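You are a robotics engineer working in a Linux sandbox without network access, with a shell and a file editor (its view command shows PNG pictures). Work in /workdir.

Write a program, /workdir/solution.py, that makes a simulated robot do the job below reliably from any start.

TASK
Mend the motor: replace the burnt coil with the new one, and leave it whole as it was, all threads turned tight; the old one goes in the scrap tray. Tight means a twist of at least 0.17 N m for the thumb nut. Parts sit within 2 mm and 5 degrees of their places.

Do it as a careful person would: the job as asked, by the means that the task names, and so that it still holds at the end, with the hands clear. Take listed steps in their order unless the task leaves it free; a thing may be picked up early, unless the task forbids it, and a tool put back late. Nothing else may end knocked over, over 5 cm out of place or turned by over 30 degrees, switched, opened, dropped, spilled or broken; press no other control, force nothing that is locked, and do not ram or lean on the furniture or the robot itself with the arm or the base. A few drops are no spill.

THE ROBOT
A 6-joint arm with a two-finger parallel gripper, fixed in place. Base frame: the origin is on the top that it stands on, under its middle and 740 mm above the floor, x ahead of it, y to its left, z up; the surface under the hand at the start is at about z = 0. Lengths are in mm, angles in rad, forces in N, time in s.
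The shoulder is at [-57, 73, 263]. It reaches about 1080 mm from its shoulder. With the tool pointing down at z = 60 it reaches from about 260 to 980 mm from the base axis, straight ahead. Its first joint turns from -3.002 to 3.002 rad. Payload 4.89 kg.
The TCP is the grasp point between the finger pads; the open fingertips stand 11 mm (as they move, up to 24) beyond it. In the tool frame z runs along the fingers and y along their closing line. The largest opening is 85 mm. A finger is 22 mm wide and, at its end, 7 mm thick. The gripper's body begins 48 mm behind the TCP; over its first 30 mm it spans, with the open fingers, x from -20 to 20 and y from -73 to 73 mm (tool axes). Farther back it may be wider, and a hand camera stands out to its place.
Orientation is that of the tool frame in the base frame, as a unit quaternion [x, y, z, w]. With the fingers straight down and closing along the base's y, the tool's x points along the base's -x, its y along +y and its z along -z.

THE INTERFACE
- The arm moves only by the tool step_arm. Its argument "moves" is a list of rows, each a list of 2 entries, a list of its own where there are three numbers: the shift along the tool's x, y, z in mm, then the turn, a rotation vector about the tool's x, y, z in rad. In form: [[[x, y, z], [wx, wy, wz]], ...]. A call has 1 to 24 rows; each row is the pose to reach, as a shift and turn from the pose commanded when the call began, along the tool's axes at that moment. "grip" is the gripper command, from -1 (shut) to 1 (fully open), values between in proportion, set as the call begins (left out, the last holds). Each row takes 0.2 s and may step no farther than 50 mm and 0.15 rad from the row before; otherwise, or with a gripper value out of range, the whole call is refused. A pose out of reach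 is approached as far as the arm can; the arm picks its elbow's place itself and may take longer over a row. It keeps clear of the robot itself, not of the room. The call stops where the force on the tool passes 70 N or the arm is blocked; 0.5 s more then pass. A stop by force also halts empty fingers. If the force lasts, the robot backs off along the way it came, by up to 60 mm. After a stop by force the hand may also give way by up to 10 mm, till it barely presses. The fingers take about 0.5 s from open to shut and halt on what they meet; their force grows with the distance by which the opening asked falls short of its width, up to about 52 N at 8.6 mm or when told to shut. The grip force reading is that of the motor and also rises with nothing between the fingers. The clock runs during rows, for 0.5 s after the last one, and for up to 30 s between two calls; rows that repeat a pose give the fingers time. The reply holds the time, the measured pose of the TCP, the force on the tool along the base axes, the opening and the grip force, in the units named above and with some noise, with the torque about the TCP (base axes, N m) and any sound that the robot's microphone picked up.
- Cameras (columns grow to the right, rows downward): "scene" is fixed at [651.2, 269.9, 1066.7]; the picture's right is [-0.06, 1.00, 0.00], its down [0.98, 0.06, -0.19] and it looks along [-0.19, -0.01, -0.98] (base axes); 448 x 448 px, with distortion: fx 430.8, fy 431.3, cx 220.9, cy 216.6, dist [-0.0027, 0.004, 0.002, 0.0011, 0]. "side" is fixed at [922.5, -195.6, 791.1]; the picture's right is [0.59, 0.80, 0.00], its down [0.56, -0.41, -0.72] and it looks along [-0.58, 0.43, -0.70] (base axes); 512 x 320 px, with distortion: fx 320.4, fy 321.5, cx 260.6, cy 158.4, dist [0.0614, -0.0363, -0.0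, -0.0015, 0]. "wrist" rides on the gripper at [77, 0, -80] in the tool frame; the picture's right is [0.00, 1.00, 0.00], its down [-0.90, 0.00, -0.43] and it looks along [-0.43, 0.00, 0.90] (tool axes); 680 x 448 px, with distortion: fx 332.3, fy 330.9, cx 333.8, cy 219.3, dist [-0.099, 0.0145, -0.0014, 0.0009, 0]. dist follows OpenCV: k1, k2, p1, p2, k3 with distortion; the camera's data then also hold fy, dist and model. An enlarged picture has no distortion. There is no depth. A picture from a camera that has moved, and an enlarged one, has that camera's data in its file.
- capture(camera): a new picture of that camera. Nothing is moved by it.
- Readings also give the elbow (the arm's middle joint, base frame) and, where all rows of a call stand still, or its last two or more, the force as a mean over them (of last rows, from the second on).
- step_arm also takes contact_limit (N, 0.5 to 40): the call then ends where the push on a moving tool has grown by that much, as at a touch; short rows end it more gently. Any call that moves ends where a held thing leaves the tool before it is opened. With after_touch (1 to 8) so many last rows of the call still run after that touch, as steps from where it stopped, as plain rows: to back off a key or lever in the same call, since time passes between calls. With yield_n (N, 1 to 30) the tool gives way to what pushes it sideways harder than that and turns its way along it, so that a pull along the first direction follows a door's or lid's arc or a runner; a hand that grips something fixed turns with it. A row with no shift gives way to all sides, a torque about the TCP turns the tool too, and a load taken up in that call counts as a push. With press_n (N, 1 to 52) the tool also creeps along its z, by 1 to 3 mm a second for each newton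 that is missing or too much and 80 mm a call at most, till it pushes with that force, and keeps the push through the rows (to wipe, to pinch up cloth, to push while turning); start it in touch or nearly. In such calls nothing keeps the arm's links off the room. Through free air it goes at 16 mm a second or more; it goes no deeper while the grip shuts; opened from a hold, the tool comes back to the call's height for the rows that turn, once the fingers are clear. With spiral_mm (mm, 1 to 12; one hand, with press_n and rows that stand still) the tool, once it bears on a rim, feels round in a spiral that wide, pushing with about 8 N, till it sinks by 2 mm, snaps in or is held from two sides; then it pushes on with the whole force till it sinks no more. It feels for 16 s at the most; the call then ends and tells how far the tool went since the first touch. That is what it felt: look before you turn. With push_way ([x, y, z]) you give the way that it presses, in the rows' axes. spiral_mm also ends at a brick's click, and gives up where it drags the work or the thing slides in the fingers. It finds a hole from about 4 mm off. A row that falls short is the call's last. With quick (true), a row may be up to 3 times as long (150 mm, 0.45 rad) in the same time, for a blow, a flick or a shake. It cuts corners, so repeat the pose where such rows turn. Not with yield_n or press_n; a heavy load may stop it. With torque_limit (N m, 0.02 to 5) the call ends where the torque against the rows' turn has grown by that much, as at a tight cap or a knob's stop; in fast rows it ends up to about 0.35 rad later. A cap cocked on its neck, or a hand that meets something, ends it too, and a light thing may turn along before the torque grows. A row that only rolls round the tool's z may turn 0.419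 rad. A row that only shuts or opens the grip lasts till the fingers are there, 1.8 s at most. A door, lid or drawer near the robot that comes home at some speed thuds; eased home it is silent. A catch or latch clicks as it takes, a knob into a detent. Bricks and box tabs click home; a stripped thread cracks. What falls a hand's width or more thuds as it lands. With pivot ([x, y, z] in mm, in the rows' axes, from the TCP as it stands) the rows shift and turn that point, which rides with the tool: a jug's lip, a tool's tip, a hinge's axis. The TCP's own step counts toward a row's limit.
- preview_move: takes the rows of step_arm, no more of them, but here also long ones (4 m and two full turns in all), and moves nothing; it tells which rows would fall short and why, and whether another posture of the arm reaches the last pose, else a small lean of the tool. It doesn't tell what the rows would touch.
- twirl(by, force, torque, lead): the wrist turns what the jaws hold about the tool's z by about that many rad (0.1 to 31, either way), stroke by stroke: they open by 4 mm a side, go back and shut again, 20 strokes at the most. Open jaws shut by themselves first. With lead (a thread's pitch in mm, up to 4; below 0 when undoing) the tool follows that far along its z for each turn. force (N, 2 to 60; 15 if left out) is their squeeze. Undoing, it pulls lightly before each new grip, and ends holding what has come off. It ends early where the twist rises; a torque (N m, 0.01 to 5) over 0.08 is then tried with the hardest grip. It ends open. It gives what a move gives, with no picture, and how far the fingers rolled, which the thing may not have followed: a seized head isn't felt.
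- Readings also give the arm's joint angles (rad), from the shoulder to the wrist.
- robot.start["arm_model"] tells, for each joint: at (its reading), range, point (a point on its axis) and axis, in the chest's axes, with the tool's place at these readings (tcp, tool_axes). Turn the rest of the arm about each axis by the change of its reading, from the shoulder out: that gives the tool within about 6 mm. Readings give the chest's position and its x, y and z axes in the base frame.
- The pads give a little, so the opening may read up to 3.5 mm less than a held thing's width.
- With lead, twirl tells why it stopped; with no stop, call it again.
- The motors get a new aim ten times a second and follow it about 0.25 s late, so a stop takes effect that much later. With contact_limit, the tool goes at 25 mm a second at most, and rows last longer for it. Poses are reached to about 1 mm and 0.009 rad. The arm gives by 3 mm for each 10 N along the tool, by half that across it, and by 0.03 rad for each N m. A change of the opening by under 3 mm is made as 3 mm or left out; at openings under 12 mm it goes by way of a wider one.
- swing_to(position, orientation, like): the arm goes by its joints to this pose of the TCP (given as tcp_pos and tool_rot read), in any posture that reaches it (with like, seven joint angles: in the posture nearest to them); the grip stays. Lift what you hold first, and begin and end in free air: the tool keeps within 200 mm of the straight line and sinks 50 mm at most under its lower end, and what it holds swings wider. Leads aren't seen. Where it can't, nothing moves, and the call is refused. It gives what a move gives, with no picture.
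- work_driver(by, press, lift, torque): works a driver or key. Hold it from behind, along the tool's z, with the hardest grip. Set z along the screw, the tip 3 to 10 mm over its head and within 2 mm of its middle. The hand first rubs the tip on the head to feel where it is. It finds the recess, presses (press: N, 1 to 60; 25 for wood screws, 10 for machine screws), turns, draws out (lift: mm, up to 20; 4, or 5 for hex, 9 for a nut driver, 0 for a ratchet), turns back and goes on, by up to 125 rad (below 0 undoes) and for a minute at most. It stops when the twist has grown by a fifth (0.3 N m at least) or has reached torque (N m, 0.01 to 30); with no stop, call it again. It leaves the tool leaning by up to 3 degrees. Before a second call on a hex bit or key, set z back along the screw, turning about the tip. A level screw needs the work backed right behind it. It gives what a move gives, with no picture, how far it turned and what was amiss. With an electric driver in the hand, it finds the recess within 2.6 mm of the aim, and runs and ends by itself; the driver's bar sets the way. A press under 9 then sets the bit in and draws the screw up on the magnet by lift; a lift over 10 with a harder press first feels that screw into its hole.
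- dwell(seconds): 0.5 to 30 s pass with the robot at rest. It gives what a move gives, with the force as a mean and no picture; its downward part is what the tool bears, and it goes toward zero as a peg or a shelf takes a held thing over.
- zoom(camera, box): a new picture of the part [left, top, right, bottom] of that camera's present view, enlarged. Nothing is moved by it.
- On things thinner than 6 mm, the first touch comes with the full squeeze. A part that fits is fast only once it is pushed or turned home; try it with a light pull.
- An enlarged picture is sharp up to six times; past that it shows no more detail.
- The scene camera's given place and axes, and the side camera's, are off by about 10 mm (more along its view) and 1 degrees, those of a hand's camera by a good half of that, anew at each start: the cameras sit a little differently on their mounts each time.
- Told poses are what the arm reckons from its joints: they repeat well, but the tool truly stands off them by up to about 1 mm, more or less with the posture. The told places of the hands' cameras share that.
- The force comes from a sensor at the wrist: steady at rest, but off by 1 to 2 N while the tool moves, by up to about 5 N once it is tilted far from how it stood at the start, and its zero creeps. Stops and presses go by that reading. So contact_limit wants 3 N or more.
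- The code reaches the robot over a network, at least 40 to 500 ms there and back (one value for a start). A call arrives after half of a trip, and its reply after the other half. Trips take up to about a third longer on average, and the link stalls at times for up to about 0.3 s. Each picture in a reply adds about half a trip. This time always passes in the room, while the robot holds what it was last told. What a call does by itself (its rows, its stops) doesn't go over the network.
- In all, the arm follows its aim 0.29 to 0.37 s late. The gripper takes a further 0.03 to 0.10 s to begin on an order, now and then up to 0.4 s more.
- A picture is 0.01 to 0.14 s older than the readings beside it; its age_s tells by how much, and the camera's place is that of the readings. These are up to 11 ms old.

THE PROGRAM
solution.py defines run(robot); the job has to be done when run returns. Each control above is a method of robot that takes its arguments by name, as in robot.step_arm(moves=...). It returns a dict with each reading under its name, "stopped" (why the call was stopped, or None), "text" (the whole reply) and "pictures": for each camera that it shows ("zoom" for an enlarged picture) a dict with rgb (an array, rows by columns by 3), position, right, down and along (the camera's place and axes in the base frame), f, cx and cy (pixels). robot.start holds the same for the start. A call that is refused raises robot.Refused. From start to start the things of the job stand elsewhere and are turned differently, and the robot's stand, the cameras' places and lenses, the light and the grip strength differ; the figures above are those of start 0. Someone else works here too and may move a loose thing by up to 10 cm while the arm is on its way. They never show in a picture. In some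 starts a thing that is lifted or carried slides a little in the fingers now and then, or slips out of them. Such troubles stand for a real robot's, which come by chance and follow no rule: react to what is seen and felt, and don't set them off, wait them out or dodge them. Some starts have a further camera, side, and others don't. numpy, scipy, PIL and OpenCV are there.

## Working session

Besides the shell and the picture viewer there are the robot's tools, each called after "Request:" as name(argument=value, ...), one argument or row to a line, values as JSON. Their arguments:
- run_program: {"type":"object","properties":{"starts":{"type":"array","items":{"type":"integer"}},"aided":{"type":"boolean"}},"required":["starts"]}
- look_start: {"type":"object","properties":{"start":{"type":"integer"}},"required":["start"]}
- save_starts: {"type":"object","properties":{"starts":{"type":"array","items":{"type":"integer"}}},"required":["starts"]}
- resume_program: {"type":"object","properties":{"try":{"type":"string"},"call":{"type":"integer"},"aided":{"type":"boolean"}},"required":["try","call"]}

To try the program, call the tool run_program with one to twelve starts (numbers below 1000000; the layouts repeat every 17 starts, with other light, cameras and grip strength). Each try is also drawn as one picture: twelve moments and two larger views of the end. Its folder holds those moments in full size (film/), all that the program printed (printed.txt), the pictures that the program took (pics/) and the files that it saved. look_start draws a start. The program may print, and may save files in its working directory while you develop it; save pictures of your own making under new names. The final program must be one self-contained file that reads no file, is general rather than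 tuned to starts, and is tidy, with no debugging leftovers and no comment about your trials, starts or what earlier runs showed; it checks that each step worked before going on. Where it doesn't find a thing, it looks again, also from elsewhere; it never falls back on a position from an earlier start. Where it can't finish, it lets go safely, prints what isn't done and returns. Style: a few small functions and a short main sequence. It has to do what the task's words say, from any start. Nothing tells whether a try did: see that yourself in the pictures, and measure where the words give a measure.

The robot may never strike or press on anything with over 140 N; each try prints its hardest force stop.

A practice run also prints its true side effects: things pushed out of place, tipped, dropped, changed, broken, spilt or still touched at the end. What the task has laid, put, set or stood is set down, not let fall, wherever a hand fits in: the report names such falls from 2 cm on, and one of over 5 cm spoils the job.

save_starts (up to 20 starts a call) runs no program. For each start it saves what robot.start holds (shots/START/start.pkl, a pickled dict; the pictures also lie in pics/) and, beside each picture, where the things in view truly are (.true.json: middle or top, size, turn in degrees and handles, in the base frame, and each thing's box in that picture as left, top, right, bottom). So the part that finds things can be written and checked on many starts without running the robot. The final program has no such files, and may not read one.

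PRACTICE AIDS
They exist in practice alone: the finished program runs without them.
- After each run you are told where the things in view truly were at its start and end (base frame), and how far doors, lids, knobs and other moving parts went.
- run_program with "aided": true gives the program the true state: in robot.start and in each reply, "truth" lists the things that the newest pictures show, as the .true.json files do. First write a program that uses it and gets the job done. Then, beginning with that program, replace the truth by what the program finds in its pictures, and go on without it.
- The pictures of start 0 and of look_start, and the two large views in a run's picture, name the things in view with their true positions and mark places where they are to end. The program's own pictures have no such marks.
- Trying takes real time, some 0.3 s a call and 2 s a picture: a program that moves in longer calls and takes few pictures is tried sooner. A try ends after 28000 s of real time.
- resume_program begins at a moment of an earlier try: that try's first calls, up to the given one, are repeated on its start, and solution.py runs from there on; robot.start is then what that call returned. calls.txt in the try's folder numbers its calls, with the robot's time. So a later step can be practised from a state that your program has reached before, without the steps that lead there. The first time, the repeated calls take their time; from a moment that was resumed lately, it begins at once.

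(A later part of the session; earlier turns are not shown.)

```bash
cd /workdir && grep -l CURVE runs/*/log.txt | tail -12; grep -h -A1 CURVE $(grep -l CURVE runs/*/log.txt | tail -5) | cut -c1-260; awk '/STEP _experiment/{f=1} f' runs/044_start1006/log.txt | sed -E 's/ +/ /g' | cut -c1-150 | head -64
```

```text
runs/031_start37/log.txt
runs/032_start37/log.txt
runs/033_start37/log.txt
runs/034_start37/log.txt
runs/035_start43/log.txt
runs/035_start44/log.txt
runs/035_start45/log.txt
runs/035_start46/log.txt
runs/035_start47/log.txt
 904.9 #471 CURVE start
 [400.0, 200.0, 81.0]:0.0/0 [354.0, 200.0, 93.0]:-106.0/0 [446.0, 200.0, 93.0]:-118.0/0
--
 977.8 #522 CURVE 446.0 -1.0 -43 -29 -40 -14 -33 -19 -25 -17 -28 -8 -21 -23 -20 -15 -15 -13 -4 -11 -13 2 -5 -7 1 4 -5 -3 -13 -13 3 -12 -2 -5 -5 3 -3 -5 -3 -5 4 -3 
       [400.0, 200.0, 81.0]:0.0/0 [354.0, 200.0, 93.0]:-106.0/0 [446.0, 200.0, 93.0]:-56.0/0
--
1110.5 #614 CURVE 354.0 -1.0 11 9 -24 -37 -51 -13 -28 -25 -46 -22 -28 -7 -13 -1 -1 -31 -25 -30 -2 4 -22 -20 -12 3 3 0 -14 -9 8 -13 0 2 8 -9 6 -4 -2 0 -12 0 
       [400.0, 200.0, 81.0]:0.0/0 [354.0, 200.0, 93.0]:-56.0/0 [446.0, 200.0, 93.0]:-119.0/0
--
 966.5 #459 CURVE start
 [498.0, 150.0, 81.0]:0.0/0 [452.0, 150.0, 93.0]:-120.0/0 [544.0, 150.0, 93.0]:-118.0/0
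--
1050.3 #510 CURVE 452.0 -1.0 -14' -31' -34' -7' -7' -3' -28' -23' -17' -8' -19' -24' -16' -18 -13 -15 -12 -13 -10 -10 -6 -7 -12 0 3 5 -6 -4 0 -4 3 1 -4 0 -7 -8 -6 -4 -2 -3 
       [498.0, 150.0, 81.0]:0.0/0 [452.0, 150.0, 93.0]:-57.0/0 [544.0, 150.0, 93.0]:-118.0/0
--
1196.7 #602 CURVE 544.0 -1.0 -16' -37' -10 -32 -32 -30 -18 -27 -21 -22 -16 -19 -18 -9 -11 -11 -10 -12 -3 -6 -8 -8 -5 -8 -6 -5 -6 -3 1 -2 -6 -1 0 -5 -2 -5 -3 4 2 2 
       [498.0, 150.0, 81.0]:0.0/0 [452.0, 150.0, 93.0]:-116.0/0 [544.0, 150.0, 93.0]:-56.0/0
--
1019.7 #472 CURVE start
 [498.0, 251.0, 81.0]:0.0/0 [452.0, 251.0, 93.0]:-119.0/0 [544.0, 251.0, 93.0]:-151.0/0
--
1104.1 #523 CURVE 543.0 -1.0 9' 20 13 -3 -19 -20 -39 -46 -27 -47 -38 -28 -38 -22 -36 -22 -20 -21 -25 -23 -25 -21 -14 -21 -3 1 -10 -13 -5 -11 -13 0 -13 -12 -5 -11 -8 -12 -10 -10 
       [498.0, 251.0, 81.0]:0.0/0 [452.0, 251.0, 93.0]:-119.0/0 [544.0, 251.0, 93.0]:-101.0/0
--
1244.1 #609 CURVE 451.0 -1.0 -43' -37' -23' -32 -22 -33 -30 -15 -23 -24 -18 -16 -18 -17 -13 -3 -10 1 10 -4 -12 9 -6 -6 -7 10 -8 -5 -5 -9 2 1 -2 -6 -4 -3 -4 -6 -7 -7 
       [498.0, 251.0, 81.0]:0.0/0 [452.0, 251.0, 93.0]:-56.0/0 [544.0, 251.0, 93.0]:-146.0/0
--
 868.0 #463 CURVE start
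 [449.0, 250.0, 81.0]:0.0/0 [403.0, 250.0, 93.0]:-167.0/0 [495.0, 250.0, 93.0]:-118.0/0
--
 938.8 #514 CURVE 403.0 -1.0 -7' -39' -35' -9' -26' -39' -15' -35' -31' -14' -20' -7' -26' -22' -21' -6' -16' -9' -13' -13' -14 -11 -3 -5 -9 -4 -6 0 -5 -3 -3 -5 -5 -5 -6 -1 -2 1 -4 -4 
       [449.0, 250.0, 81.0]:0.0/0 [403.0, 250.0, 93.0]:-102.0/0 [495.0, 250.0, 93.0]:-118.0/0
--
1059.6 #605 CURVE 495.0 -1.0 -15 -28 -36 -28 -29 -28 -25 -11 -23 -5 1 -14 -10 -1 -1 -6 6 -10 8 -11 -6 6 8 7 -7 -6 -7 -5 -3 -6 5 6 -5 5 -4 2 -2 -5 -6 2 
       [449.0, 250.0, 81.0]:0.0/0 [403.0, 250.0, 93.0]:-161.0/0 [495.0, 250.0, 93.0]:-56.0/0
--
1000.3 #507 CURVE start
 [350.0, 250.0, 81.0]:1.0/0 [304.0, 250.0, 93.0]:-107.0/0 [396.0, 250.0, 93.0]:-160.0/0
--
1075.8 #558 CURVE 304.0 -1.0 24 25 -4 -13 -13 -30 -37 -48 -8 -22 -40 -16 -35 -7 -19 -29 -29 -2 -26 -23 3 -22 -20 -15 7 -13 -8 -11 -6 12 -4 1 -2 6 6 7 -8 8 3 -8 
       [350.0, 250.0, 81.0]:1.0/0 [304.0, 250.0, 93.0]:-56.0/0 [396.0, 250.0, 93.0]:-160.0/0
--
1210.6 #649 CURVE 396.0 -1.0 -29 -34 -30 -37 -34 -19 -19 -24 -28 -26 -11 -17 -16 -4 11 -18 -15 -8 -14 5 1 3 2 3 -4 1 6 -10 -11 -8 1 5 4 -8 5 7 -7 -5 2 2 
       [350.0, 250.0, 81.0]:1.0/0 [304.0, 250.0, 93.0]:-105.0/0 [396.0, 250.0, 93.0]:-101.0/0
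1099.8 #30 STEP _experiment
1103.5 #31 step 5 {} [351.0, 200.2, 184.2] j6 -0.003 F [0.1, -0.4, 0.6] Tz 0.0 w 84.8 
1105.0 #32 step 3 {} [351.7, 199.4, 230.1] j6 0.0 F [0.0, -0.9, -0.2] Tz -0.01 w 84.8 
1106.6 #33 step 3 {'grip': 1.0} [351.7, 199.4, 229.9] j6 0.209 F [-0.1, -0.6, 0.1] Tz 0.0 w 84.8 
1106.6 #34 PRINT before [304.0, 200.0, 93.0]:-107.0 [396.0, 200.0, 93.0]:-119.0
1108.8 #35 step 3 {'grip': -0.25} [305.3, 200.1, 185.2] j6 0.251 F [0.1, -0.4, 0.4] Tz 0.0 w 32.3 
1110.2 #36 step 2 {'grip': -0.25} [305.1, 200.1, 145.1] j6 0.25 F [-0.6, -0.7, 0.4] Tz 0.02 w 32.3 
1113.4 #37 step 11 {'contact_limit': 5} [305.6, 200.1, 115.3] j6 0.253 F [-0.1, -0.6, 0.5] Tz 0.0 w 32.3 
1115.0 #38 step 3 {} [305.7, 200.1, 115.3] j6 0.253 F [0.4, -0.8, 0.6] Tz -0.01 w 32.3 
1116.4 #39 step 1 {'grip': -1.0} [305.6, 200.1, 115.5] j6 0.25 F [0.0, -0.8, 0.3] Tz 0.15 w 23.5 
1117.9 #40 step 3 {} [305.6, 200.2, 115.5] j6 0.223 F [-0.1, -0.4, 1.2] Tz 0.18 w 23.5 
1119.5 #41 step 3 {} [305.6, 200.2, 115.5] j6 0.202 F [0.1, -0.7, 0.4] Tz 0.09 w 23.1 
1121.1 #42 step 3 {} [305.6, 200.2, 115.5] j6 0.18 F [1.4, -0.2, 0.4] Tz -0.1 w 23.1 
1122.7 #43 step 3 {} [305.6, 200.3, 115.5] j6 0.157 F [-1.0, 0.4, 2.2] Tz -0.01 w 23.1 
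1124.3 #44 step 3 {} [305.6, 200.3, 115.5] j6 0.129 F [-0.2, 0.3, 0.5] Tz 0.08 w 23.1 
1125.8 #45 step 3 {} [305.6, 200.3, 115.4] j6 0.106 F [0.4, -0.5, 0.6] Tz 0.01 w 23.1 
1127.4 #46 step 3 {} [305.6, 200.3, 115.4] j6 0.077 F [0.8, -0.5, 0.4] Tz -0.09 w 23.1 
1129.0 #47 step 3 {} [305.6, 200.3, 115.4] j6 0.058 F [0.0, 0.1, 0.6] Tz 0.04 w 23.1 
1130.6 #48 step 3 {} [305.6, 200.4, 115.4] j6 0.03 F [1.2, -0.2, 0.8] Tz 0.14 w 23.1 
1132.1 #49 step 3 {} [305.6, 200.4, 115.4] j6 0.003 F [1.4, 0.1, 0.4] Tz 0.09 w 23.1 
1133.7 #50 step 3 {} [305.6, 200.4, 115.3] j6 -0.024 F [0.7, -1.0, 0.5] Tz -0.11 w 23.1 
1135.3 #51 step 3 {} [305.6, 200.4, 115.3] j6 -0.042 F [0.2, -0.6, 0.0] Tz 0.07 w 23.1 
1136.9 #52 step 3 {} [305.6, 200.4, 115.3] j6 -0.07 F [-1.3, -0.3, 3.0] Tz -0.06 w 23.1 
1138.4 #53 step 3 {} [305.6, 200.4, 115.3] j6 -0.094 F [0.4, -1.0, 0.2] Tz -0.07 w 23.1 
1140.0 #54 step 3 {} [305.6, 200.4, 115.3] j6 -0.122 F [0.3, -1.2, 1.3] Tz -0.14 w 23.1 
1141.7 #55 step 3 {} [305.6, 200.5, 115.2] j6 -0.148 F [-0.4, -1.2, 1.0] Tz -0.13 w 23.1 
1143.0 #56 step 1 {'grip': -0.2} [305.5, 200.5, 115.2] j6 -0.148 F [-0.2, -0.8, 0.6] Tz 0.0 w 34.0 
1144.6 #57 step 3 {} [305.3, 200.4, 185.2] j6 -0.145 F [-0.2, -0.5, -0.1] Tz 0.0 w 34.0 
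1145.8 #58 step 1 {} [305.4, 200.4, 185.0] j6 0.0 F [0.2, -0.9, -0.4] Tz -0.01 w 34.0 
1147.3 #59 step 3 {} [304.9, 200.2, 230.2] j6 -0.002 F [-0.1, -0.3, -0.2] Tz -0.02 w 34.0 
1148.9 #60 step 3 {'grip': 1.0} [351.9, 200.2, 229.8] j6 0.215 F [-0.1, -0.3, 0.3] Tz -0.01 w 85.3 
1148.9 #61 PRINT undoing twist 305.0 [-0.19, -0.1, 0.09, 0.0, -0.09, -0.02, 0.08, -0.05, -0.15, -0.1, 0.1, -0.08, 0.05, 0.06, 0.13, 0.12] -> [304.0, 2
1151.2 #62 step 3 {'grip': -0.25} [396.7, 199.2, 185.1] j6 0.187 F [0.1, -0.4, 0.6] Tz -0.01 w 31.5 
1152.5 #63 step 2 {'grip': -0.25} [397.5, 199.6, 145.3] j6 0.187 F [-0.1, -0.3, 0.7] Tz 0.0 w 31.5 
1155.8 #64 step 12 {'contact_limit': 5} [397.2, 200.1, 115.3] j6 0.195 F [-0.2, -0.2, 0.9] Tz 0.0 w 31.5 
1157.4 #65 step 3 {} [397.2, 200.1, 115.4] j6 0.195 F [0.1, -0.4, 0.9] Tz 0.0 w 31.5 
1158.7 #66 step 1 {'grip': -1.0} [397.2, 200.2, 115.5] j6 0.199 F [0.2, 0.8, 1.0] Tz -0.07 w 23.9 
1160.3 #67 step 3 {} [397.1, 200.2, 115.5] j6 0.173 F [0.5, -0.5, 0.6] Tz -0.15 w 23.9 
1161.8 #68 step 3 {} [397.1, 200.2, 115.5] j6 0.148 F [0.0, -0.7, 0.5] Tz -0.14 w 23.5 
1163.3 #69 step 3 {} [397.0, 200.2, 115.5] j6 0.12 F [0.4, -1.1, 0.6] Tz -0.11 w 23.1 
1164.9 #70 step 3 {} [397.0, 200.2, 115.5] j6 0.094 F [-0.2, -0.7, 1.1] Tz -0.11 w 23.1 
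1166.5 #71 step 3 {} [397.0, 200.1, 115.5] j6 0.068 F [-1.9, 1.3, 0.9] Tz 0.01 w 23.1 
1168.1 #72 step 3 {} [397.0, 200.2, 115.5] j6 0.044 F [-0.5, -0.8, 1.1] Tz -0.03 w 23.1 
1169.7 #73 step 3 {} [397.0, 200.1, 115.4] j6 0.016 F [-2.4, 1.1, 2.0] Tz -0.07 w 23.1 
1171.3 #74 step 3 {} [397.0, 200.1, 115.4] j6 -0.01 F [-0.2, 0.9, 0.5] Tz 0.08 w 23.1 
1172.8 #75 step 3 {} [397.0, 200.2, 115.4] j6 -0.035 F [-0.1, 0.5, 0.7] Tz 0.07 w 23.1 
1174.5 #76 step 3 {} [397.0, 200.2, 115.4] j6 -0.058 F [-2.2, 1.4, 0.8] Tz 0.0 w 23.1 
1176.0 #77 step 3 {} [396.9, 200.2, 115.4] j6 -0.082 F [-0.1, 0.0, 0.2] Tz 0.05 w 23.1 
1177.7 #78 step 3 {} [396.9, 200.2, 115.4] j6 -0.105 F [-2.3, 0.4, 0.8] Tz -0.04 w 23.1 
1179.3 #79 step 3 {} [397.0, 200.2, 115.4] j6 -0.134 F [-2.6, 1.2, 0.9] Tz -0.05 w 23.1 
1180.8 #80 step 3 {} [397.0, 200.2, 115.4] j6 -0.152 F [-2.8, 1.2, 1.1] Tz -0.02 w 23.1 
1182.5 #81 step 3 {} [397.0, 200.3, 115.4] j6 -0.178 F [-3.3, 1.6, 1.2] Tz -0.06 w 23.1 
1184.1 #82 step 3 {} [397.0, 200.3, 115.4] j6 -0.202 F [-3.2, 1.7, 1.1] Tz -0.03 w 23.1 
1185.5 #83 step 1 {'grip': -0.2} [397.9, 199.8, 115.3] j6 -0.204 F [-0.4, -0.5, 0.5] Tz 0.0 w 34.0 
1187.1 #84 step 3 {} [396.9, 199.7, 184.8] j6 -0.204 F [0.2, -0.3, -0.1] Tz -0.01 w 34.0 
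1188.3 #85 step 1 {} [397.0, 199.8, 184.8] j6 0.0 F [-0.1, -0.3, -0.1] Tz -0.01 w 34.0 
1189.8 #86 step 3 {} [396.8, 200.1, 230.1] j6 -0.002 F [0.0, -0.7, -0.5] Tz -0.02 w 34.0 
1191.5 #87 step 3 {'grip': 1.0} [351.3, 199.7, 229.9] j6 0.211 F [0.8, -0.4, 0.1] Tz -0.01 w 84.8 
1191.5 #88 PRINT undoing twist 397.0 [0.15, 0.14, 0.11, 0.11, -0.01, 0.03, 0.07, -0.08, -0.07, 0.0, -0.05, 0.04, 0.05, 0.02, 0.06, 0.03] -> [304.0, 20
1191.5 #88 PRINT The motor is mended.
1191.5 #89 END propeller [384.0, 29.0, 18.0] tilt 0 yaw 0.0 z [0.0, 36.0]
1191.5 #89 END nut [304.0, 200.0, 93.0] tilt 0 yaw -90.0 z [85.0, 101.0] | [396.0, 200.0, 93.0] tilt 0 yaw -90.0 z [85.0, 101.0]
1191.5 #89 END cover [350.0, 200.0, 81.0] tilt 0 yaw 0.0 z [63.0, 98.0]
1191.5 #89 END new coil [350.0, 200.0, 58.0] tilt 0 yaw -177.0 z [38.0, 78.0]
```

```bash
cd /workdir && grep -n -v step_arm runs/043_start1006/calls.txt | tail -32 | tr '\n' ';'; echo; sed -n '448,462p' runs/043_start1006/calls.txt | tr '\n' ';'; echo; awk '/STEP tighten_nuts/{f=1} /STEP fit_propeller/{f=0} f' runs/042_start71/log.txt | sed -E 's/ +/ /g' | cut -c1-170 | head -170
```

```text
193:193 431.8 s zoom;195:195 434.4 s zoom;197:197 438.0 s capture;199:199 441.0 s zoom;201:201 443.8 s zoom;202:202 444.8 s preview_move;205:205 448.9 s capture;219:219 481.8 s zoom;221:221 484.4 s zoom;223:223 487.1 s capture;225:225 490.3 s zoom;227:227 493.1 s zoom;228:228 495.3 s preview_move;231:231 499.8 s capture;274:274 599.4 s capture;276:276 602.2 s zoom;278:278 605.0 s zoom;279:279 607.1 s preview_move;282:282 611.2 s capture;327:327 739.2 s twirl;335:335 778.8 s twirl;458:458 974.5 s capture;460:460 976.7 s zoom;462:462 979.5 s zoom;463:463 980.8 s preview_move;466:466 985.1 s capture;484:484 1021.9 s zoom;486:486 1024.4 s zoom;488:488 1028.3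 s zoom;490:490 1031.0 s zoom;492:492 1033.8 s zoom;494:494 1036.5 s zoom;
448 958.2 s step_arm;449 959.6 s step_arm;450 963.0 s step_arm;451 964.3 s step_arm;452 965.7 s step_arm;453 967.1 s step_arm;454 968.4 s step_arm;455 969.8 s step_arm;456 972.1 s step_arm;457 974.1 s step_arm;458 974.5 s capture;459 976.3 s step_arm;460 976.7 s zoom;461 979.1 s step_arm;462 979.5 s zoom;
 641.7 #320 STEP tighten_nuts
 643.1 #321 step 3 {} [394.8, 200.3, 185.4] j6 0.007 F [-0.1, -0.6, -0.9] Tz -0.01 w 34.0 
 644.8 #322 step 4 {'grip': -0.25} [303.2, 200.2, 184.9] j6 0.255 F [0.7, -0.3, 0.0] Tz -0.01 w 31.2 
 646.0 #323 step 2 {'grip': -0.25} [302.5, 199.9, 145.6] j6 0.255 F [0.3, -0.1, 0.2] Tz -0.01 w 31.2 
 649.2 #324 step 12 {'contact_limit': 5} [303.1, 200.2, 115.3] j6 0.255 F [0.4, -0.5, 0.2] Tz 0.01 w 31.2 
 677.1 #325 twirl {'by': 16, 'lead': 0.8, 'force': 25, 'torque': 0.07} [303.5, 200.0, 114.8] 3.91 the twist at the wrist rose to the torque asked for 
 678.4 #326 step 1 {'grip': -1.0} [303.5, 200.0, 114.9] j6 0.38 F [0.0, -0.9, 0.9] Tz -0.02 w 24.8 
 679.8 #327 step 3 {'torque_limit': 0.7} [303.5, 200.0, 115.0] j6 -0.421 F [-0.5, -0.8, 1.4] Tz -0.01 w 24.8 
 681.0 #328 step 1 {'grip': -0.2} [303.5, 200.0, 115.0] j6 -0.421 F [-0.1, -0.5, 0.0] Tz -0.02 w 34.4 
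 682.5 #329 step 3 {} [303.4, 199.9, 185.2] j6 -0.412 F [-0.2, -0.8, -0.1] Tz -0.02 w 34.4 
 684.7 #330 step 7 {'grip': -0.25} [395.3, 199.8, 184.6] j6 0.185 F [0.0, -0.7, -0.3] Tz -0.01 w 31.6 
 685.9 #331 step 2 {'grip': -0.25} [395.1, 199.7, 145.4] j6 0.185 F [-0.2, -0.7, 0.3] Tz -0.01 w 31.6 
 689.1 #332 step 12 {'contact_limit': 5} [394.9, 199.5, 115.4] j6 0.185 F [-0.1, -0.3, 0.6] Tz -0.01 w 31.6 
 716.6 #333 twirl {'by': 16, 'lead': 0.8, 'force': 25, 'torque': 0.07} [395.2, 200.1, 114.5] 3.752 the twist at the wrist rose to the torque asked for 
 717.9 #334 step 1 {'grip': -1.0} [395.2, 200.1, 114.7] j6 -0.066 F [0.4, -0.3, 0.1] Tz -0.06 w 24.4 
 719.1 #335 step 2 {'torque_limit': 0.7} [395.3, 200.0, 114.7] j6 -0.576 F [-0.8, -0.5, 1.2] Tz -0.01 w 24.4 
 720.3 #336 step 1 {'grip': -0.2} [395.2, 200.0, 114.6] j6 -0.574 F [0.3, -0.8, 0.2] Tz -0.02 w 34.0 
 721.7 #337 step 3 {} [394.9, 199.9, 185.4] j6 -0.574 F [0.5, -0.6, -0.5] Tz -0.03 w 34.0 
 724.0 #338 step 7 {'grip': -0.25} [303.5, 200.2, 184.8] j6 0.251 F [0.6, -0.5, 0.0] Tz -0.01 w 31.2 
 725.2 #339 step 2 {'grip': -0.25} [303.2, 199.9, 145.0] j6 0.25 F [0.8, -0.9, 0.1] Tz 0.01 w 31.2 
 728.3 #340 step 11 {'contact_limit': 5} [303.1, 199.9, 115.1] j6 0.25 F [-0.3, -0.4, 0.1] Tz 0.0 w 31.2 
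 729.5 #341 step 1 {'grip': -1.0} [303.0, 200.1, 115.3] j6 0.257 F [-0.1, -0.5, 0.7] Tz -0.03 w 24.8 
 730.7 #342 step 2 {} [303.0, 200.1, 115.3] j6 0.281 F [0.1, -0.5, 0.4] Tz 0.0 w 24.8 
 732.0 #343 step 2 {} [303.0, 200.1, 115.3] j6 0.318 F [-0.1, -0.5, 0.0] Tz 0.03 w 24.8 
 733.2 #344 step 2 {} [303.0, 200.1, 115.3] j6 0.337 F [0.3, -0.3, 0.6] Tz 0.02 w 24.8 
 734.4 #345 step 2 {} [303.0, 200.1, 115.3] j6 0.363 F [0.1, -0.4, 0.2] Tz 0.01 w 24.8 
 735.6 #346 step 2 {} [303.0, 200.1, 115.3] j6 0.393 F [0.5, -0.6, 0.2] Tz 0.02 w 24.8 
 736.8 #347 step 2 {} [303.0, 200.1, 115.3] j6 0.421 F [0.6, -0.3, 0.2] Tz 0.01 w 24.8 
 738.1 #348 step 2 {} [303.0, 200.2, 115.3] j6 0.447 F [0.0, -0.7, 0.4] Tz -0.01 w 24.8 
 739.3 #349 step 2 {} [303.0, 200.2, 115.3] j6 0.483 F [0.6, -0.4, 0.0] Tz 0.01 w 24.8 
 740.6 #350 step 2 {} [303.0, 200.2, 115.3] j6 0.51 F [0.3, -0.7, 0.0] Tz -0.02 w 24.8 
 741.8 #351 step 2 {} [303.0, 200.2, 115.3] j6 0.541 F [-0.1, -0.2, 1.7] Tz 0.0 w 24.8 
 743.0 #352 step 2 {} [303.0, 200.2, 115.3] j6 0.572 F [0.9, -0.5, 0.4] Tz -0.02 w 24.8 
 744.2 #353 step 2 {} [303.0, 200.2, 115.3] j6 0.609 F [1.7, 0.8, 0.5] Tz 0.07 w 24.8 
 745.4 #354 step 2 {} [303.0, 200.2, 115.2] j6 0.63 F [1.8, 0.7, 0.1] Tz 0.1 w 24.8 
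 746.6 #355 step 2 {} [303.1, 200.2, 115.2] j6 0.656 F [1.5, 0.7, 0.6] Tz 0.08 w 24.8 
 747.9 #356 step 2 {} [303.1, 200.2, 115.2] j6 0.682 F [1.3, 0.5, 0.7] Tz 0.11 w 24.8 
 749.1 #357 step 2 {} [303.1, 200.3, 115.2] j6 0.709 F [-1.3, -1.4, 2.9] Tz -0.07 w 24.8 
 750.3 #358 step 2 {} [303.1, 200.3, 115.2] j6 0.744 F [0.2, -0.4, 1.7] Tz 0.06 w 24.8 
 751.5 #359 step 2 {} [303.1, 200.3, 115.1] j6 0.771 F [1.3, 0.5, 0.3] Tz 0.09 w 24.8 
 752.8 #360 step 2 {} [303.1, 200.3, 115.1] j6 0.796 F [-0.8, -1.0, 3.3] Tz -0.07 w 24.8 
 754.0 #361 step 2 {} [303.1, 200.3, 115.1] j6 0.836 F [1.8, -0.4, 0.1] Tz 0.21 w 24.8 
 755.2 #362 step 1 {'grip': -0.2} [303.1, 200.3, 115.0] j6 0.838 F [0.4, -0.7, 0.3] Tz -0.03 w 33.6 
 755.2 #362 tighten 303.0 0.18 0.21 j6 0.838
 756.6 #363 step 3 {} [302.3, 200.0, 185.3] j6 0.836 F [0.6, -0.4, -0.3] Tz -0.03 w 33.6 
 758.7 #364 step 6 {'grip': -0.25} [395.6, 198.4, 184.7] j6 0.19 F [-0.1, -0.3, -0.2] Tz -0.01 w 33.6 
 759.9 #365 step 2 {'grip': -0.25} [395.1, 199.6, 144.9] j6 0.194 F [0.1, -0.6, 0.3] Tz 0.0 w 33.6 
 762.9 #366 step 11 {'contact_limit': 5} [394.7, 199.5, 115.8] j6 0.194 F [0.0, -0.5, 0.1] Tz 0.0 w 33.6 
 764.1 #367 step 1 {'grip': -1.0} [394.8, 200.0, 116.0] j6 0.194 F [-0.8, 1.8, 2.1] Tz -0.03 w 24.4 
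 765.3 #368 step 2 {} [394.8, 200.0, 115.9] j6 0.218 F [-1.5, 3.6, 3.0] Tz 0.0 w 24.0 
 766.6 #369 step 2 {} [395.0, 199.9, 115.9] j6 0.25 F [-0.7, 3.0, 3.0] Tz -0.05 w 24.0 
 767.8 #370 step 2 {} [395.2, 199.9, 115.9] j6 0.283 F [-1.2, 3.1, 3.5] Tz 0.03 w 23.2 
 769.2 #371 step 2 {} [395.4, 200.2, 116.0] j6 0.314 F [0.1, -0.1, 2.8] Tz 0.02 w 23.2 
 770.5 #372 step 2 {} [395.4, 200.2, 115.9] j6 0.342 F [-0.8, 3.6, 0.6] Tz 0.03 w 23.2 
 771.7 #373 step 2 {} [395.4, 200.2, 115.9] j6 0.367 F [-1.5, 3.7, 0.8] Tz 0.05 w 23.2 
 772.9 #374 step 2 {} [395.4, 200.2, 115.9] j6 0.389 F [-0.7, -1.8, 1.6] Tz -0.08 w 23.2 
 774.1 #375 step 2 {} [395.4, 200.2, 115.9] j6 0.431 F [-0.6, 2.7, 0.1] Tz 0.02 w 23.2 
 775.4 #376 step 2 {} [395.4, 200.2, 115.9] j6 0.459 F [-0.9, -1.3, 0.7] Tz -0.04 w 23.2 
 776.6 #377 step 2 {} [395.4, 200.1, 115.9] j6 0.492 F [-1.7, 2.9, 1.4] Tz 0.0 w 23.2 
 777.9 #378 step 2 {} [395.4, 200.2, 115.9] j6 0.522 F [-0.4, -0.2, 2.2] Tz -0.04 w 23.2 
 779.1 #379 step 2 {} [395.4, 200.2, 115.9] j6 0.559 F [0.4, 0.0, 0.0] Tz 0.1 w 23.2 
 780.4 #380 step 2 {} [395.4, 200.2, 115.9] j6 0.585 F [1.0, -0.1, 0.6] Tz 0.09 w 23.2 
 781.6 #381 step 2 {} [395.4, 200.2, 115.8] j6 0.609 F [-1.6, 3.1, 0.1] Tz 0.15 w 23.2 
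 782.9 #382 step 2 {} [395.4, 200.2, 115.8] j6 0.634 F [0.7, -0.1, 0.1] Tz 0.07 w 23.2 
 784.1 #383 step 2 {} [395.4, 200.2, 115.8] j6 0.658 F [-0.2, -0.9, 0.4] Tz 0.11 w 23.2 
 785.3 #384 step 2 {} [395.5, 200.2, 115.8] j6 0.681 F [0.3, -0.3, 0.0] Tz 0.13 w 23.2 
 786.5 #385 step 2 {} [395.5, 200.2, 115.8] j6 0.707 F [0.7, -0.3, 0.1] Tz 0.19 w 23.2 
 787.8 #386 step 1 {'grip': -0.2} [395.5, 200.2, 115.8] j6 0.717 F [0.2, -0.7, 0.0] Tz 0.0 w 34.0 
 787.8 #386 tighten 395.0 0.18 0.19 j6 0.717
 789.2 #387 step 3 {} [395.2, 200.0, 184.8] j6 0.717 F [0.1, -0.3, -0.2] Tz -0.03 w 34.0 
 791.3 #388 step 6 {'grip': -0.25} [302.8, 199.7, 184.3] j6 0.258 F [0.5, -0.4, -0.2] Tz -0.03 w 30.8 
 792.5 #389 step 2 {'grip': -0.25} [302.8, 199.7, 144.8] j6 0.26 F [0.1, -0.5, 0.6] Tz -0.01 w 30.8 
 795.5 #390 step 11 {'contact_limit': 5} [303.2, 199.8, 114.8] j6 0.26 F [-0.1, -0.3, 0.3] Tz -0.02 w 30.8 
 796.8 #391 step 1 {'grip': -1.0} [303.3, 200.1, 115.0] j6 0.262 F [0.3, 1.8, 0.8] Tz -0.07 w 24.0 
 798.0 #392 step 2 {} [303.1, 200.2, 115.0] j6 0.307 F [-0.3, -0.7, 1.1] Tz -0.06 w 24.0 
 799.2 #393 step 2 {} [303.1, 200.2, 115.0] j6 0.356 F [0.2, -0.4, 1.4] Tz -0.23 w 23.6 
 800.4 #394 step 2 {} [303.1, 200.2, 115.0] j6 0.396 F [0.2, -0.2, 0.3] Tz 0.25 w 23.2 
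 801.7 #395 step 2 {} [303.1, 200.2, 115.0] j6 0.419 F [0.9, -0.3, 0.0] Tz 0.31 w 23.2 
 802.9 #396 step 1 {'grip': -0.2} [303.0, 200.3, 115.0] j6 0.436 F [-0.2, -0.2, 0.1] Tz 0.01 w 34.0 
 802.9 #396 tighten 303.0 0.32 0.33 j6 0.436
 804.4 #397 step 3 {} [302.6, 200.2, 185.3] j6 0.436 F [0.1, -0.4, -0.4] Tz -0.03 w 34.0 
 806.0 #398 step 4 {'grip': -0.25} [395.0, 199.7, 185.1] j6 0.195 F [0.1, -0.3, -0.2] Tz 0.0 w 31.2 
 807.2 #399 step 2 {'grip': -0.25} [394.7, 199.4, 145.0] j6 0.195 F [0.6, -0.4, 0.4] Tz 0.0 w 31.2 
 810.2 #400 step 11 {'contact_limit': 5} [394.9, 199.6, 115.0] j6 0.195 F [0.1, -0.4, 0.2] Tz -0.02 w 31.2 
 811.7 #401 step 1 {'grip': -1.0} [394.9, 200.0, 115.1] j6 0.188 F [0.7, -0.4, 0.2] Tz 0.04 w 24.8 
 812.9 #402 step 2 {} [394.9, 200.1, 115.1] j6 0.234 F [-1.0, 4.4, 0.8] Tz 0.22 w 24.8 
 814.1 #403 step 2 {} [394.9, 200.0, 115.1] j6 0.257 F [-1.0, 3.4, 1.3] Tz 0.12 w 24.8 
 815.3 #404 step 2 {} [394.9, 200.1, 115.1] j6 0.288 F [-0.6, 2.6, 0.4] Tz 0.25 w 24.8 
 816.5 #405 step 2 {} [394.9, 200.1, 115.0] j6 0.309 F [-1.8, 1.9, 0.8] Tz 0.09 w 24.8 
 817.8 #406 step 2 {} [394.9, 200.1, 115.0] j6 0.346 F [0.0, 3.7, 0.2] Tz 0.31 w 24.8 
 819.4 #407 step 1 {'grip': -0.2} [394.9, 200.1, 115.0] j6 0.347 F [-0.1, -0.4, 0.0] Tz -0.02 w 34.4 
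 819.4 #407 tighten 395.0 0.32 0.33 j6 0.347
 820.8 #408 step 3 {} [394.5, 200.1, 185.1] j6 0.361 F [0.5, -0.6, 0.3] Tz -0.02 w 34.4 
 822.5 #409 step 4 {'grip': -0.25} [302.9, 200.3, 184.8] j6 0.258 F [-0.2, -0.5, -0.1] Tz -0.02 w 31.6 
 823.7 #410 step 2 {'grip': -0.25} [302.9, 200.0, 145.4] j6 0.257 F [0.0, 0.0, 0.3] Tz -0.02 w 31.6 
 826.9 #411 step 12 {'contact_limit': 5} [303.3, 200.1, 115.5] j6 0.257 F [0.3, -0.3, -0.1] Tz -0.01 w 31.6 
 828.3 #412 step 1 {'grip': -1.0} [303.3, 200.1, 115.6] j6 0.26 F [0.1, 0.0, 0.8] Tz -0.07 w 24.4 
 829.5 #413 step 2 {} [303.3, 200.1, 115.6] j6 0.309 F [-0.2, 0.0, 1.6] Tz -0.1 w 24.0 
 830.8 #414 step 2 {} [303.3, 200.1, 115.6] j6 0.361 F [0.6, -0.9, 0.9] Tz -0.11 w 23.6 
 832.0 #415 step 2 {} [303.2, 200.1, 115.6] j6 0.4 F [0.1, -1.1, 0.4] Tz 0.12 w 23.2 
 833.3 #416 step 2 {} [303.2, 200.1, 115.6] j6 0.447 F [0.0, -1.0, 0.9] Tz 0.21 w 23.2 
 834.5 #417 step 2 {} [303.2, 200.1, 115.6] j6 0.483 F [1.0, -0.8, 0.1] Tz 0.36 w 23.2 
 835.8 #418 step 2 {} [303.2, 200.1, 115.6] j6 0.51 F [0.7, -0.6, 0.9] Tz 0.31 w 23.2 
 837.0 #419 step 2 {} [303.2, 200.1, 115.6] j6 0.534 F [0.9, -0.4, 1.0] Tz 0.37 w 23.2 
 838.2 #420 step 2 {} [303.2, 200.1, 115.6] j6 0.559 F [-0.8, -1.0, 2.6] Tz 0.3 w 23.2 
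 839.5 #421 step 2 {} [303.2, 200.1, 115.6] j6 0.586 F [-1.1, -1.6, 2.3] Tz 0.32 w 23.2 
 840.7 #422 step 2 {} [303.2, 200.1, 115.5] j6 0.609 F [0.5, -1.2, 0.4] Tz 0.42 w 23.2 
 841.9 #423 step 2 {} [303.2, 200.2, 115.5] j6 0.635 F [0.8, -0.2, -0.2] Tz 0.41 w 23.2 
 843.1 #424 step 2 {} [303.2, 200.2, 115.5] j6 0.654 F [0.7, -0.8, -0.1] Tz 0.47 w 23.2 
 844.4 #425 step 1 {'grip': -0.2} [303.2, 200.2, 115.5] j6 0.674 F [-0.2, -0.1, 0.1] Tz -0.01 w 34.0 
 844.4 #425 tighten 303.0 0.45 0.48 j6 0.674
 845.8 #426 step 3 {} [302.7, 199.9, 185.2] j6 0.682 F [0.2, 0.0, -0.3] Tz -0.01 w 34.0 
 847.6 #427 step 5 {'grip': -0.25} [395.7, 199.1, 184.7] j6 0.192 F [0.0, -0.4, 0.2] Tz -0.03 w 31.2 
 848.9 #428 step 2 {'grip': -0.25} [395.4, 199.0, 145.5] j6 0.194 F [-0.2, -0.6, 0.0] Tz -0.01 w 31.2 
 852.1 #429 step 12 {'contact_limit': 5} [395.5, 199.1, 115.3] j6 0.194 F [0.1, -0.2, 0.3] Tz -0.03 w 31.2 
 853.4 #430 step 1 {'grip': -1.0} [395.5, 200.0, 115.7] j6 0.19 F [1.0, 3.0, -0.3] Tz 0.12 w 24.0 
 854.6 #431 step 2 {} [395.6, 200.0, 115.7] j6 0.232 F [4.4, 1.8, 0.3] Tz 0.32 w 24.0 
 855.9 #432 step 2 {} [395.5, 200.0, 115.6] j6 0.26 F [4.0, 1.1, 0.2] Tz 0.37 w 24.0 
 857.1 #433 step 2 {} [395.6, 200.0, 115.6] j6 0.279 F [4.1, 1.5, 0.3] Tz 0.39 w 24.0 
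 858.3 #434 step 2 {} [395.5, 200.0, 115.6] j6 0.307 F [0.9, -0.1, 0.3] Tz 0.27 w 24.0 
 859.5 #435 step 2 {} [395.5, 200.0, 115.6] j6 0.33 F [1.2, -0.6, 0.1] Tz 0.44 w 24.0 
 860.8 #436 step 1 {'grip': -0.2} [395.5, 200.0, 115.5] j6 0.34 F [0.1, -0.5, 0.4] Tz -0.02 w 33.6 
 860.8 #436 tighten 395.0 0.45 0.47 j6 0.34
 862.2 #437 step 3 {} [395.2, 200.0, 185.0] j6 0.356 F [0.0, -0.2, -0.4] Tz -0.03 w 33.6 
 863.8 #438 step 4 {'grip': -0.25} [303.2, 199.9, 184.9] j6 0.26 F [0.5, -0.4, -0.4] Tz -0.02 w 33.6 
 865.0 #439 step 2 {'grip': -0.25} [303.0, 199.9, 145.1] j6 0.26 F [-0.1, -0.1, 0.5] Tz 0.0 w 33.6 
 868.1 #440 step 11 {'contact_limit': 5} [303.1, 200.1, 115.4] j6 0.26 F [-0.1, -0.4, 0.5] Tz 0.0 w 33.6 
 869.3 #441 step 1 {'grip': -1.0} [303.1, 200.1, 115.5] j6 0.26 F [1.4, 0.0, 0.6] Tz 0.24 w 24.8 
 870.5 #442 step 2 {} [303.1, 200.1, 115.5] j6 0.3 F [-0.5, -0.6, 2.8] Tz 0.06 w 24.8 
 871.7 #443 step 2 {} [303.0, 200.1, 115.4] j6 0.354 F [0.3, -0.4, 0.4] Tz 0.18 w 24.8 
 873.1 #444 step 2 {} [302.9, 200.1, 115.4] j6 0.396 F [0.0, -0.4, 0.6] Tz 0.07 w 24.4 
 874.4 #445 step 2 {} [302.9, 200.1, 115.4] j6 0.454 F [0.9, -0.3, 0.3] Tz 0.02 w 24.4 
 875.6 #446 step 2 {} [302.9, 200.2, 115.4] j6 0.504 F [0.3, 0.3, 0.5] Tz -0.04 w 24.0 
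 876.8 #447 step 2 {} [302.8, 200.2, 115.4] j6 0.55 F [-0.5, 0.0, 1.5] Tz -0.14 w 23.6 
 878.0 #448 step 2 {} [302.8, 200.2, 115.4] j6 0.597 F [-0.7, -0.3, 0.2] Tz 0.11 w 23.2 
 879.2 #449 step 2 {} [302.7, 200.3, 115.4] j6 0.637 F [0.8, -0.1, 0.3] Tz 0.4 w 23.2 
 880.5 #450 step 2 {} [302.7, 200.3, 115.4] j6 0.658 F [0.3, -0.6, 0.4] Tz 0.47 w 23.2 
 881.7 #451 step 1 {'grip': -0.2} [302.7, 200.3, 115.3] j6 0.677 F [-0.1, -0.3, 0.1] Tz 0.0 w 34.0 
 881.7 #451 tighten 303.0 0.45 0.47 j6 0.677
 883.1 #452 step 3 {} [302.6, 200.3, 184.9] j6 0.677 F [0.2, -0.3, -0.1] Tz -0.01 w 34.0 
 885.1 #453 step 5 {'grip': -0.25} [395.2, 199.6, 184.9] j6 0.197 F [-0.1, -0.2, 0.1] Tz 0.0 w 31.2 
 886.3 #454 step 2 {'grip': -0.25} [394.7, 199.6, 145.1] j6 0.199 F [0.4, -0.4, 0.1] Tz -0.01 w 31.2 
 889.3 #455 step 11 {'contact_limit': 5} [395.1, 199.8, 116.0] j6 0.199 F [0.0, -0.2, 0.3] Tz -0.03 w 31.2 
 890.5 #456 step 1 {'grip': -1.0} [395.2, 200.0, 116.2] j6 0.194 F [-1.1, 3.4, 0.3] Tz -0.07 w 23.2 
 891.8 #457 step 2 {} [395.4, 200.0, 116.2] j6 0.229 F [-1.3, 2.5, 2.6] Tz 0.29 w 23.2 
 893.0 #458 step 2 {} [395.4, 200.0, 116.2] j6 0.255 F [0.9, -0.4, 0.0] Tz 0.49 w 23.2 
 894.2 #459 step 1 {'grip': -0.2} [395.4, 200.0, 116.1] j6 0.265 F [0.0, -0.3, 0.4] Tz 0.02 w 34.0 
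 894.2 #459 tighten 395.0 0.45 0.52 j6 0.265
```

```bash
cd /workdir && ls && cat mk.sh && cat dev/x7.py && cat dev/x6.py && cat src/z_dev.py
```

```text
dev
final_v1.py
mk.sh
pics
runs
shots
solution.py
src
src_before_fix3
src_v1
src_v2
start0
v
#!/bin/bash
cd /workdir; python3 -c "
import glob
open('solution.py','w').write('\n\n\n'.join(open(f).read().strip('\n') for f in sorted(glob.glob('src/[a-f]_*.py')))+'\n')"
[ "$1" = final ] || cat src/z_dev.py $1 >> solution.py
python3 -c "import runpy,os; os.chdir('/tmp'); runpy.run_path('/workdir/solution.py')"; wc -l solution.py; md5sum solution.py; date


_state['limit'] = 3000
def _state_of(bench):
    arm = bench.arm
    arm.rise(CLEAR); arm.roll(-arm.wrist); bench.view(bench.cover, bench.motor.pos, 230)
    return ' '.join('%s:%s' % (t['centre'], t['yaw']) for t in _state['truth'] if t['name'] == 'thumb nut')
def _curve(bench, nut, limit):
    arm = bench.arm
    straddle(bench, nut, NUT_SEAT)
    arm.step([STILL] * 3); zero = arm.reply["ft_torque"][2]
    arm.shut(nut); out = []
    for k in range(16):
        arm.step([(ZERO, -0.025 * UP)] * 3)
        out.append(zero - arm.reply["ft_torque"][2])
        if out[-1] > limit: break
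    arm.jaws(LOOSE)
    print('undoing twist', nut.home.pos[0].round(), np.round(out, 2).tolist(), '->', _state_of(bench))
def _experiment(bench):
    print('before', _state_of(bench))
    for nut in bench.nuts: _curve(bench, nut, 0.2)
_plan = plan
def plan(bench): return _plan(bench)[:3] + [('x', _experiment)]
_run2 = run
def run(robot):
    robot.start = dict(robot.capture(camera='wrist'), **{k: v for k, v in robot.start.items() if k != 'pictures'})
    _run2(robot)


def _state_of(bench):
    arm = bench.arm
    arm.rise(CLEAR); arm.roll(-arm.wrist); bench.view(bench.cover, bench.motor.pos, 230)
    return ' '.join('%s:%s/%s' % (t['centre'], t['yaw'], t['tilt']) for t in _state['truth'] if t['name'] in ('thumb nut', 'motor cover'))
def _curve(bench, nut, angle, limit=0.4, step=0.04):
    arm = bench.arm
    straddle(bench, nut, NUT_SEAT)
    arm.step([STILL] * 3); zero = arm.reply["ft_torque"][2]
    arm.shut(nut); out = []
    for k in range(int(abs(angle) / step)):
        arm.step([(ZERO, np.sign(angle) * step * UP)] * 3)
        out.append('%.0f%s' % (100 * (arm.reply["ft_torque"][2] - zero), "'" if arm.width > 23.8 else ''))
        if angle > 0 and arm.reply["ft_torque"][2] - zero > limit: break
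    arm.jaws(LOOSE)
    _say('CURVE', nut.home.pos[0].round(), angle, ' '.join(out), '\n      ', _state_of(bench))
def _experiment(bench):
    a, b = bench.nuts
    _say('CURVE start\n', _state_of(bench))
    if int(bench.arm.robot.start['pictures']['wrist']['rgb'].sum()) % 2: a, b = b, a
    _curve(bench, a, -1.0, step=0.025)
    tighten(bench, a, 0.45); tighten(bench, b, 0.45)
    _curve(bench, b, -1.0, step=0.025)
_plan = plan
def plan(bench): return _plan(bench)[:-2] + [('x', _experiment)]


# ================= development hooks =================
import pickle, time, functools
np.set_printoptions(suppress=True, precision=2, linewidth=200)
_log = open('log.txt', 'w', buffering=1)
_state = {'t': 0.0, 'calls': 0, 'truth': [], 'bench': None}
def _say(*a): print('%6.1f #%d' % (_state['t'], _state['calls']), *a, file=_log)
_print = print
def print(*a, **k):
    if not k: _say('PRINT', *a)
    _print(*a, **k)
def _show(p): return 'None' if p is None else '%s tilt %.1f yaw %.1f' % (p.pos, np.degrees(p.tilt), np.degrees(p.yaw))
class _Robot:
    def __init__(s, r): s._r = r; s.start = r.start; s.Refused = r.Refused
    def __getattr__(s, name):
        f = getattr(s._r, name)
        def g(**k):
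            _state['calls'] += 1
            assert _state['t'] < _state.get('limit', 2000) and _state['calls'] < 3000, 'watchdog'
            r = f(**k)
            _state['t'] = r.get('t', _state['t'])
            if name == 'step_arm':
                heard = [l for l in r['text'].split('\n') if 'heard' in l or 'spiral' in l or 'felt' in l or 'sank' in l]
                _say('   step', len(k['moves']), {a: (round(b, 2) if isinstance(b, float) else b) for a, b in k.items() if a != 'moves'}, r['tcp_pos'], 'j6', r['joint angles'][-1], 'F', r['ft_force'], 'Tz', r['ft_torque'][2], 'w', r['width'], (r['stopped'] or '')[:70], heard or '')
            if name == 'twirl':
                _say('  twirl', k, r['tcp_pos'], r.get('fingers rolled'), r['stopped'], [l for l in r['text'].split('\n') if 'heard' in l] or '')
            if name in ('capture', 'zoom'):
                _state['truth'] = r.get('truth', []); _state['pic'] = r['pictures']['wrist' if name == 'capture' else 'zoom']
            return r
        return g
def _truth(name):
    return ' | '.join('%s tilt %s yaw %s z %s' % (t.get('centre'), t.get('tilt'), t.get('yaw'), t.get('foot_top_z')) for t in _state['truth'] if name.split()[-1] in t['name'] and (name.split()[-1] != 'coil' or name in t['name']))
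_shots = []
_look = Arm.look
def _look2(self, screens=(), **k):
    s = _look(self, screens, **k); s.call = _state['calls']
    names = {id(p.solids): p.name for p in _state['bench'].parts}
    _shots.append(dict(call=s.call, screens=[(tuple(q), names.get(id(so), 'motor')) for q, so in screens], at=k.get('at'), cam={k: v for k, v in _state['pic'].items() if k != 'rgb'}, tool=tuple(self.pose), width=self.width, mount=self.mount.copy(), truth=_state['truth'], load=self.load and self.load.name, hold=self.load and tuple(self.hold)))
    return s
Arm.look = _look2
_sightings = sightings
def sightings(part, shots, *a, **k):
    r = _sightings(part, shots, *a, **k)
    _say('  sight', part.name, [s.call for s in shots], '; '.join('%s %.2f' % (_show(p), s) for p, s in r[:3]))
    return r
_fit = fit
def fit(*a, **k):
    r = _fit(*a, **k); _state['score'] = r[1]
    if k.get('calibrate'): _say('  calib', _show(r[0]), round(r[1], 2), a[2][0].mount[:3], np.degrees(a[2][0].mount[3:]))
    return r
def _wrap(owner, name, post):
    f = owner[name] if isinstance(owner, dict) else getattr(owner, name)
    @functools.wraps(f)
    def g(*a, **k):
        r = f(*a, **k); post(r, *a); return r
    if isinstance(owner, dict): owner[name] = g
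    else: setattr(owner, name, g)
_wrap(Bench, 'examine', lambda r, b, part, *a: _say(' examine', part.name, _show(r), 'mid', r and part.middle(r), 'TRUE', _truth(part.name)))
_wrap(Bench, 'best_grasp', lambda r, b, part, pose, grip: _say(' grasp', part.name, r[0], np.degrees(r[1:])))
_wrap(globals(), 'tighten', lambda r, b, n, g: _say(' tighten', n.home.pos[0].round(), g, round(r, 2), 'j6', b.arm.wrist))
_wrap(Bench, 'descend', lambda r, b, *a: r.any() and _say(' descend short', r))
_wrap(Bench, 'set_down', lambda r, b, place, yaw, pitch: _say(' set', place, np.degrees([yaw, pitch])))
_attempt = attempt
def attempt(bench, step, *args):
    _state['bench'] = bench
    _say('STEP', step.__name__, *[getattr(a, 'name', '') for a in args])
    try: return _attempt(bench, step, *args)
    finally: pickle.dump(_shots, open('shots.pkl', 'wb'))
_run = run
def run(robot):
    try: _run(_Robot(robot))
    except Exception as e:
        import traceback; _say('CRASH', traceback.format_exc()); _print('CRASH', repr(e)[:150]); return
    if _state['bench'] and 'truth' in robot.start:
        arm = _state['bench'].arm; arm.look()
        for n in ('propeller', 'nut', 'cover', 'new coil', 'rotor'): _say('END', n, _truth(n))
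```

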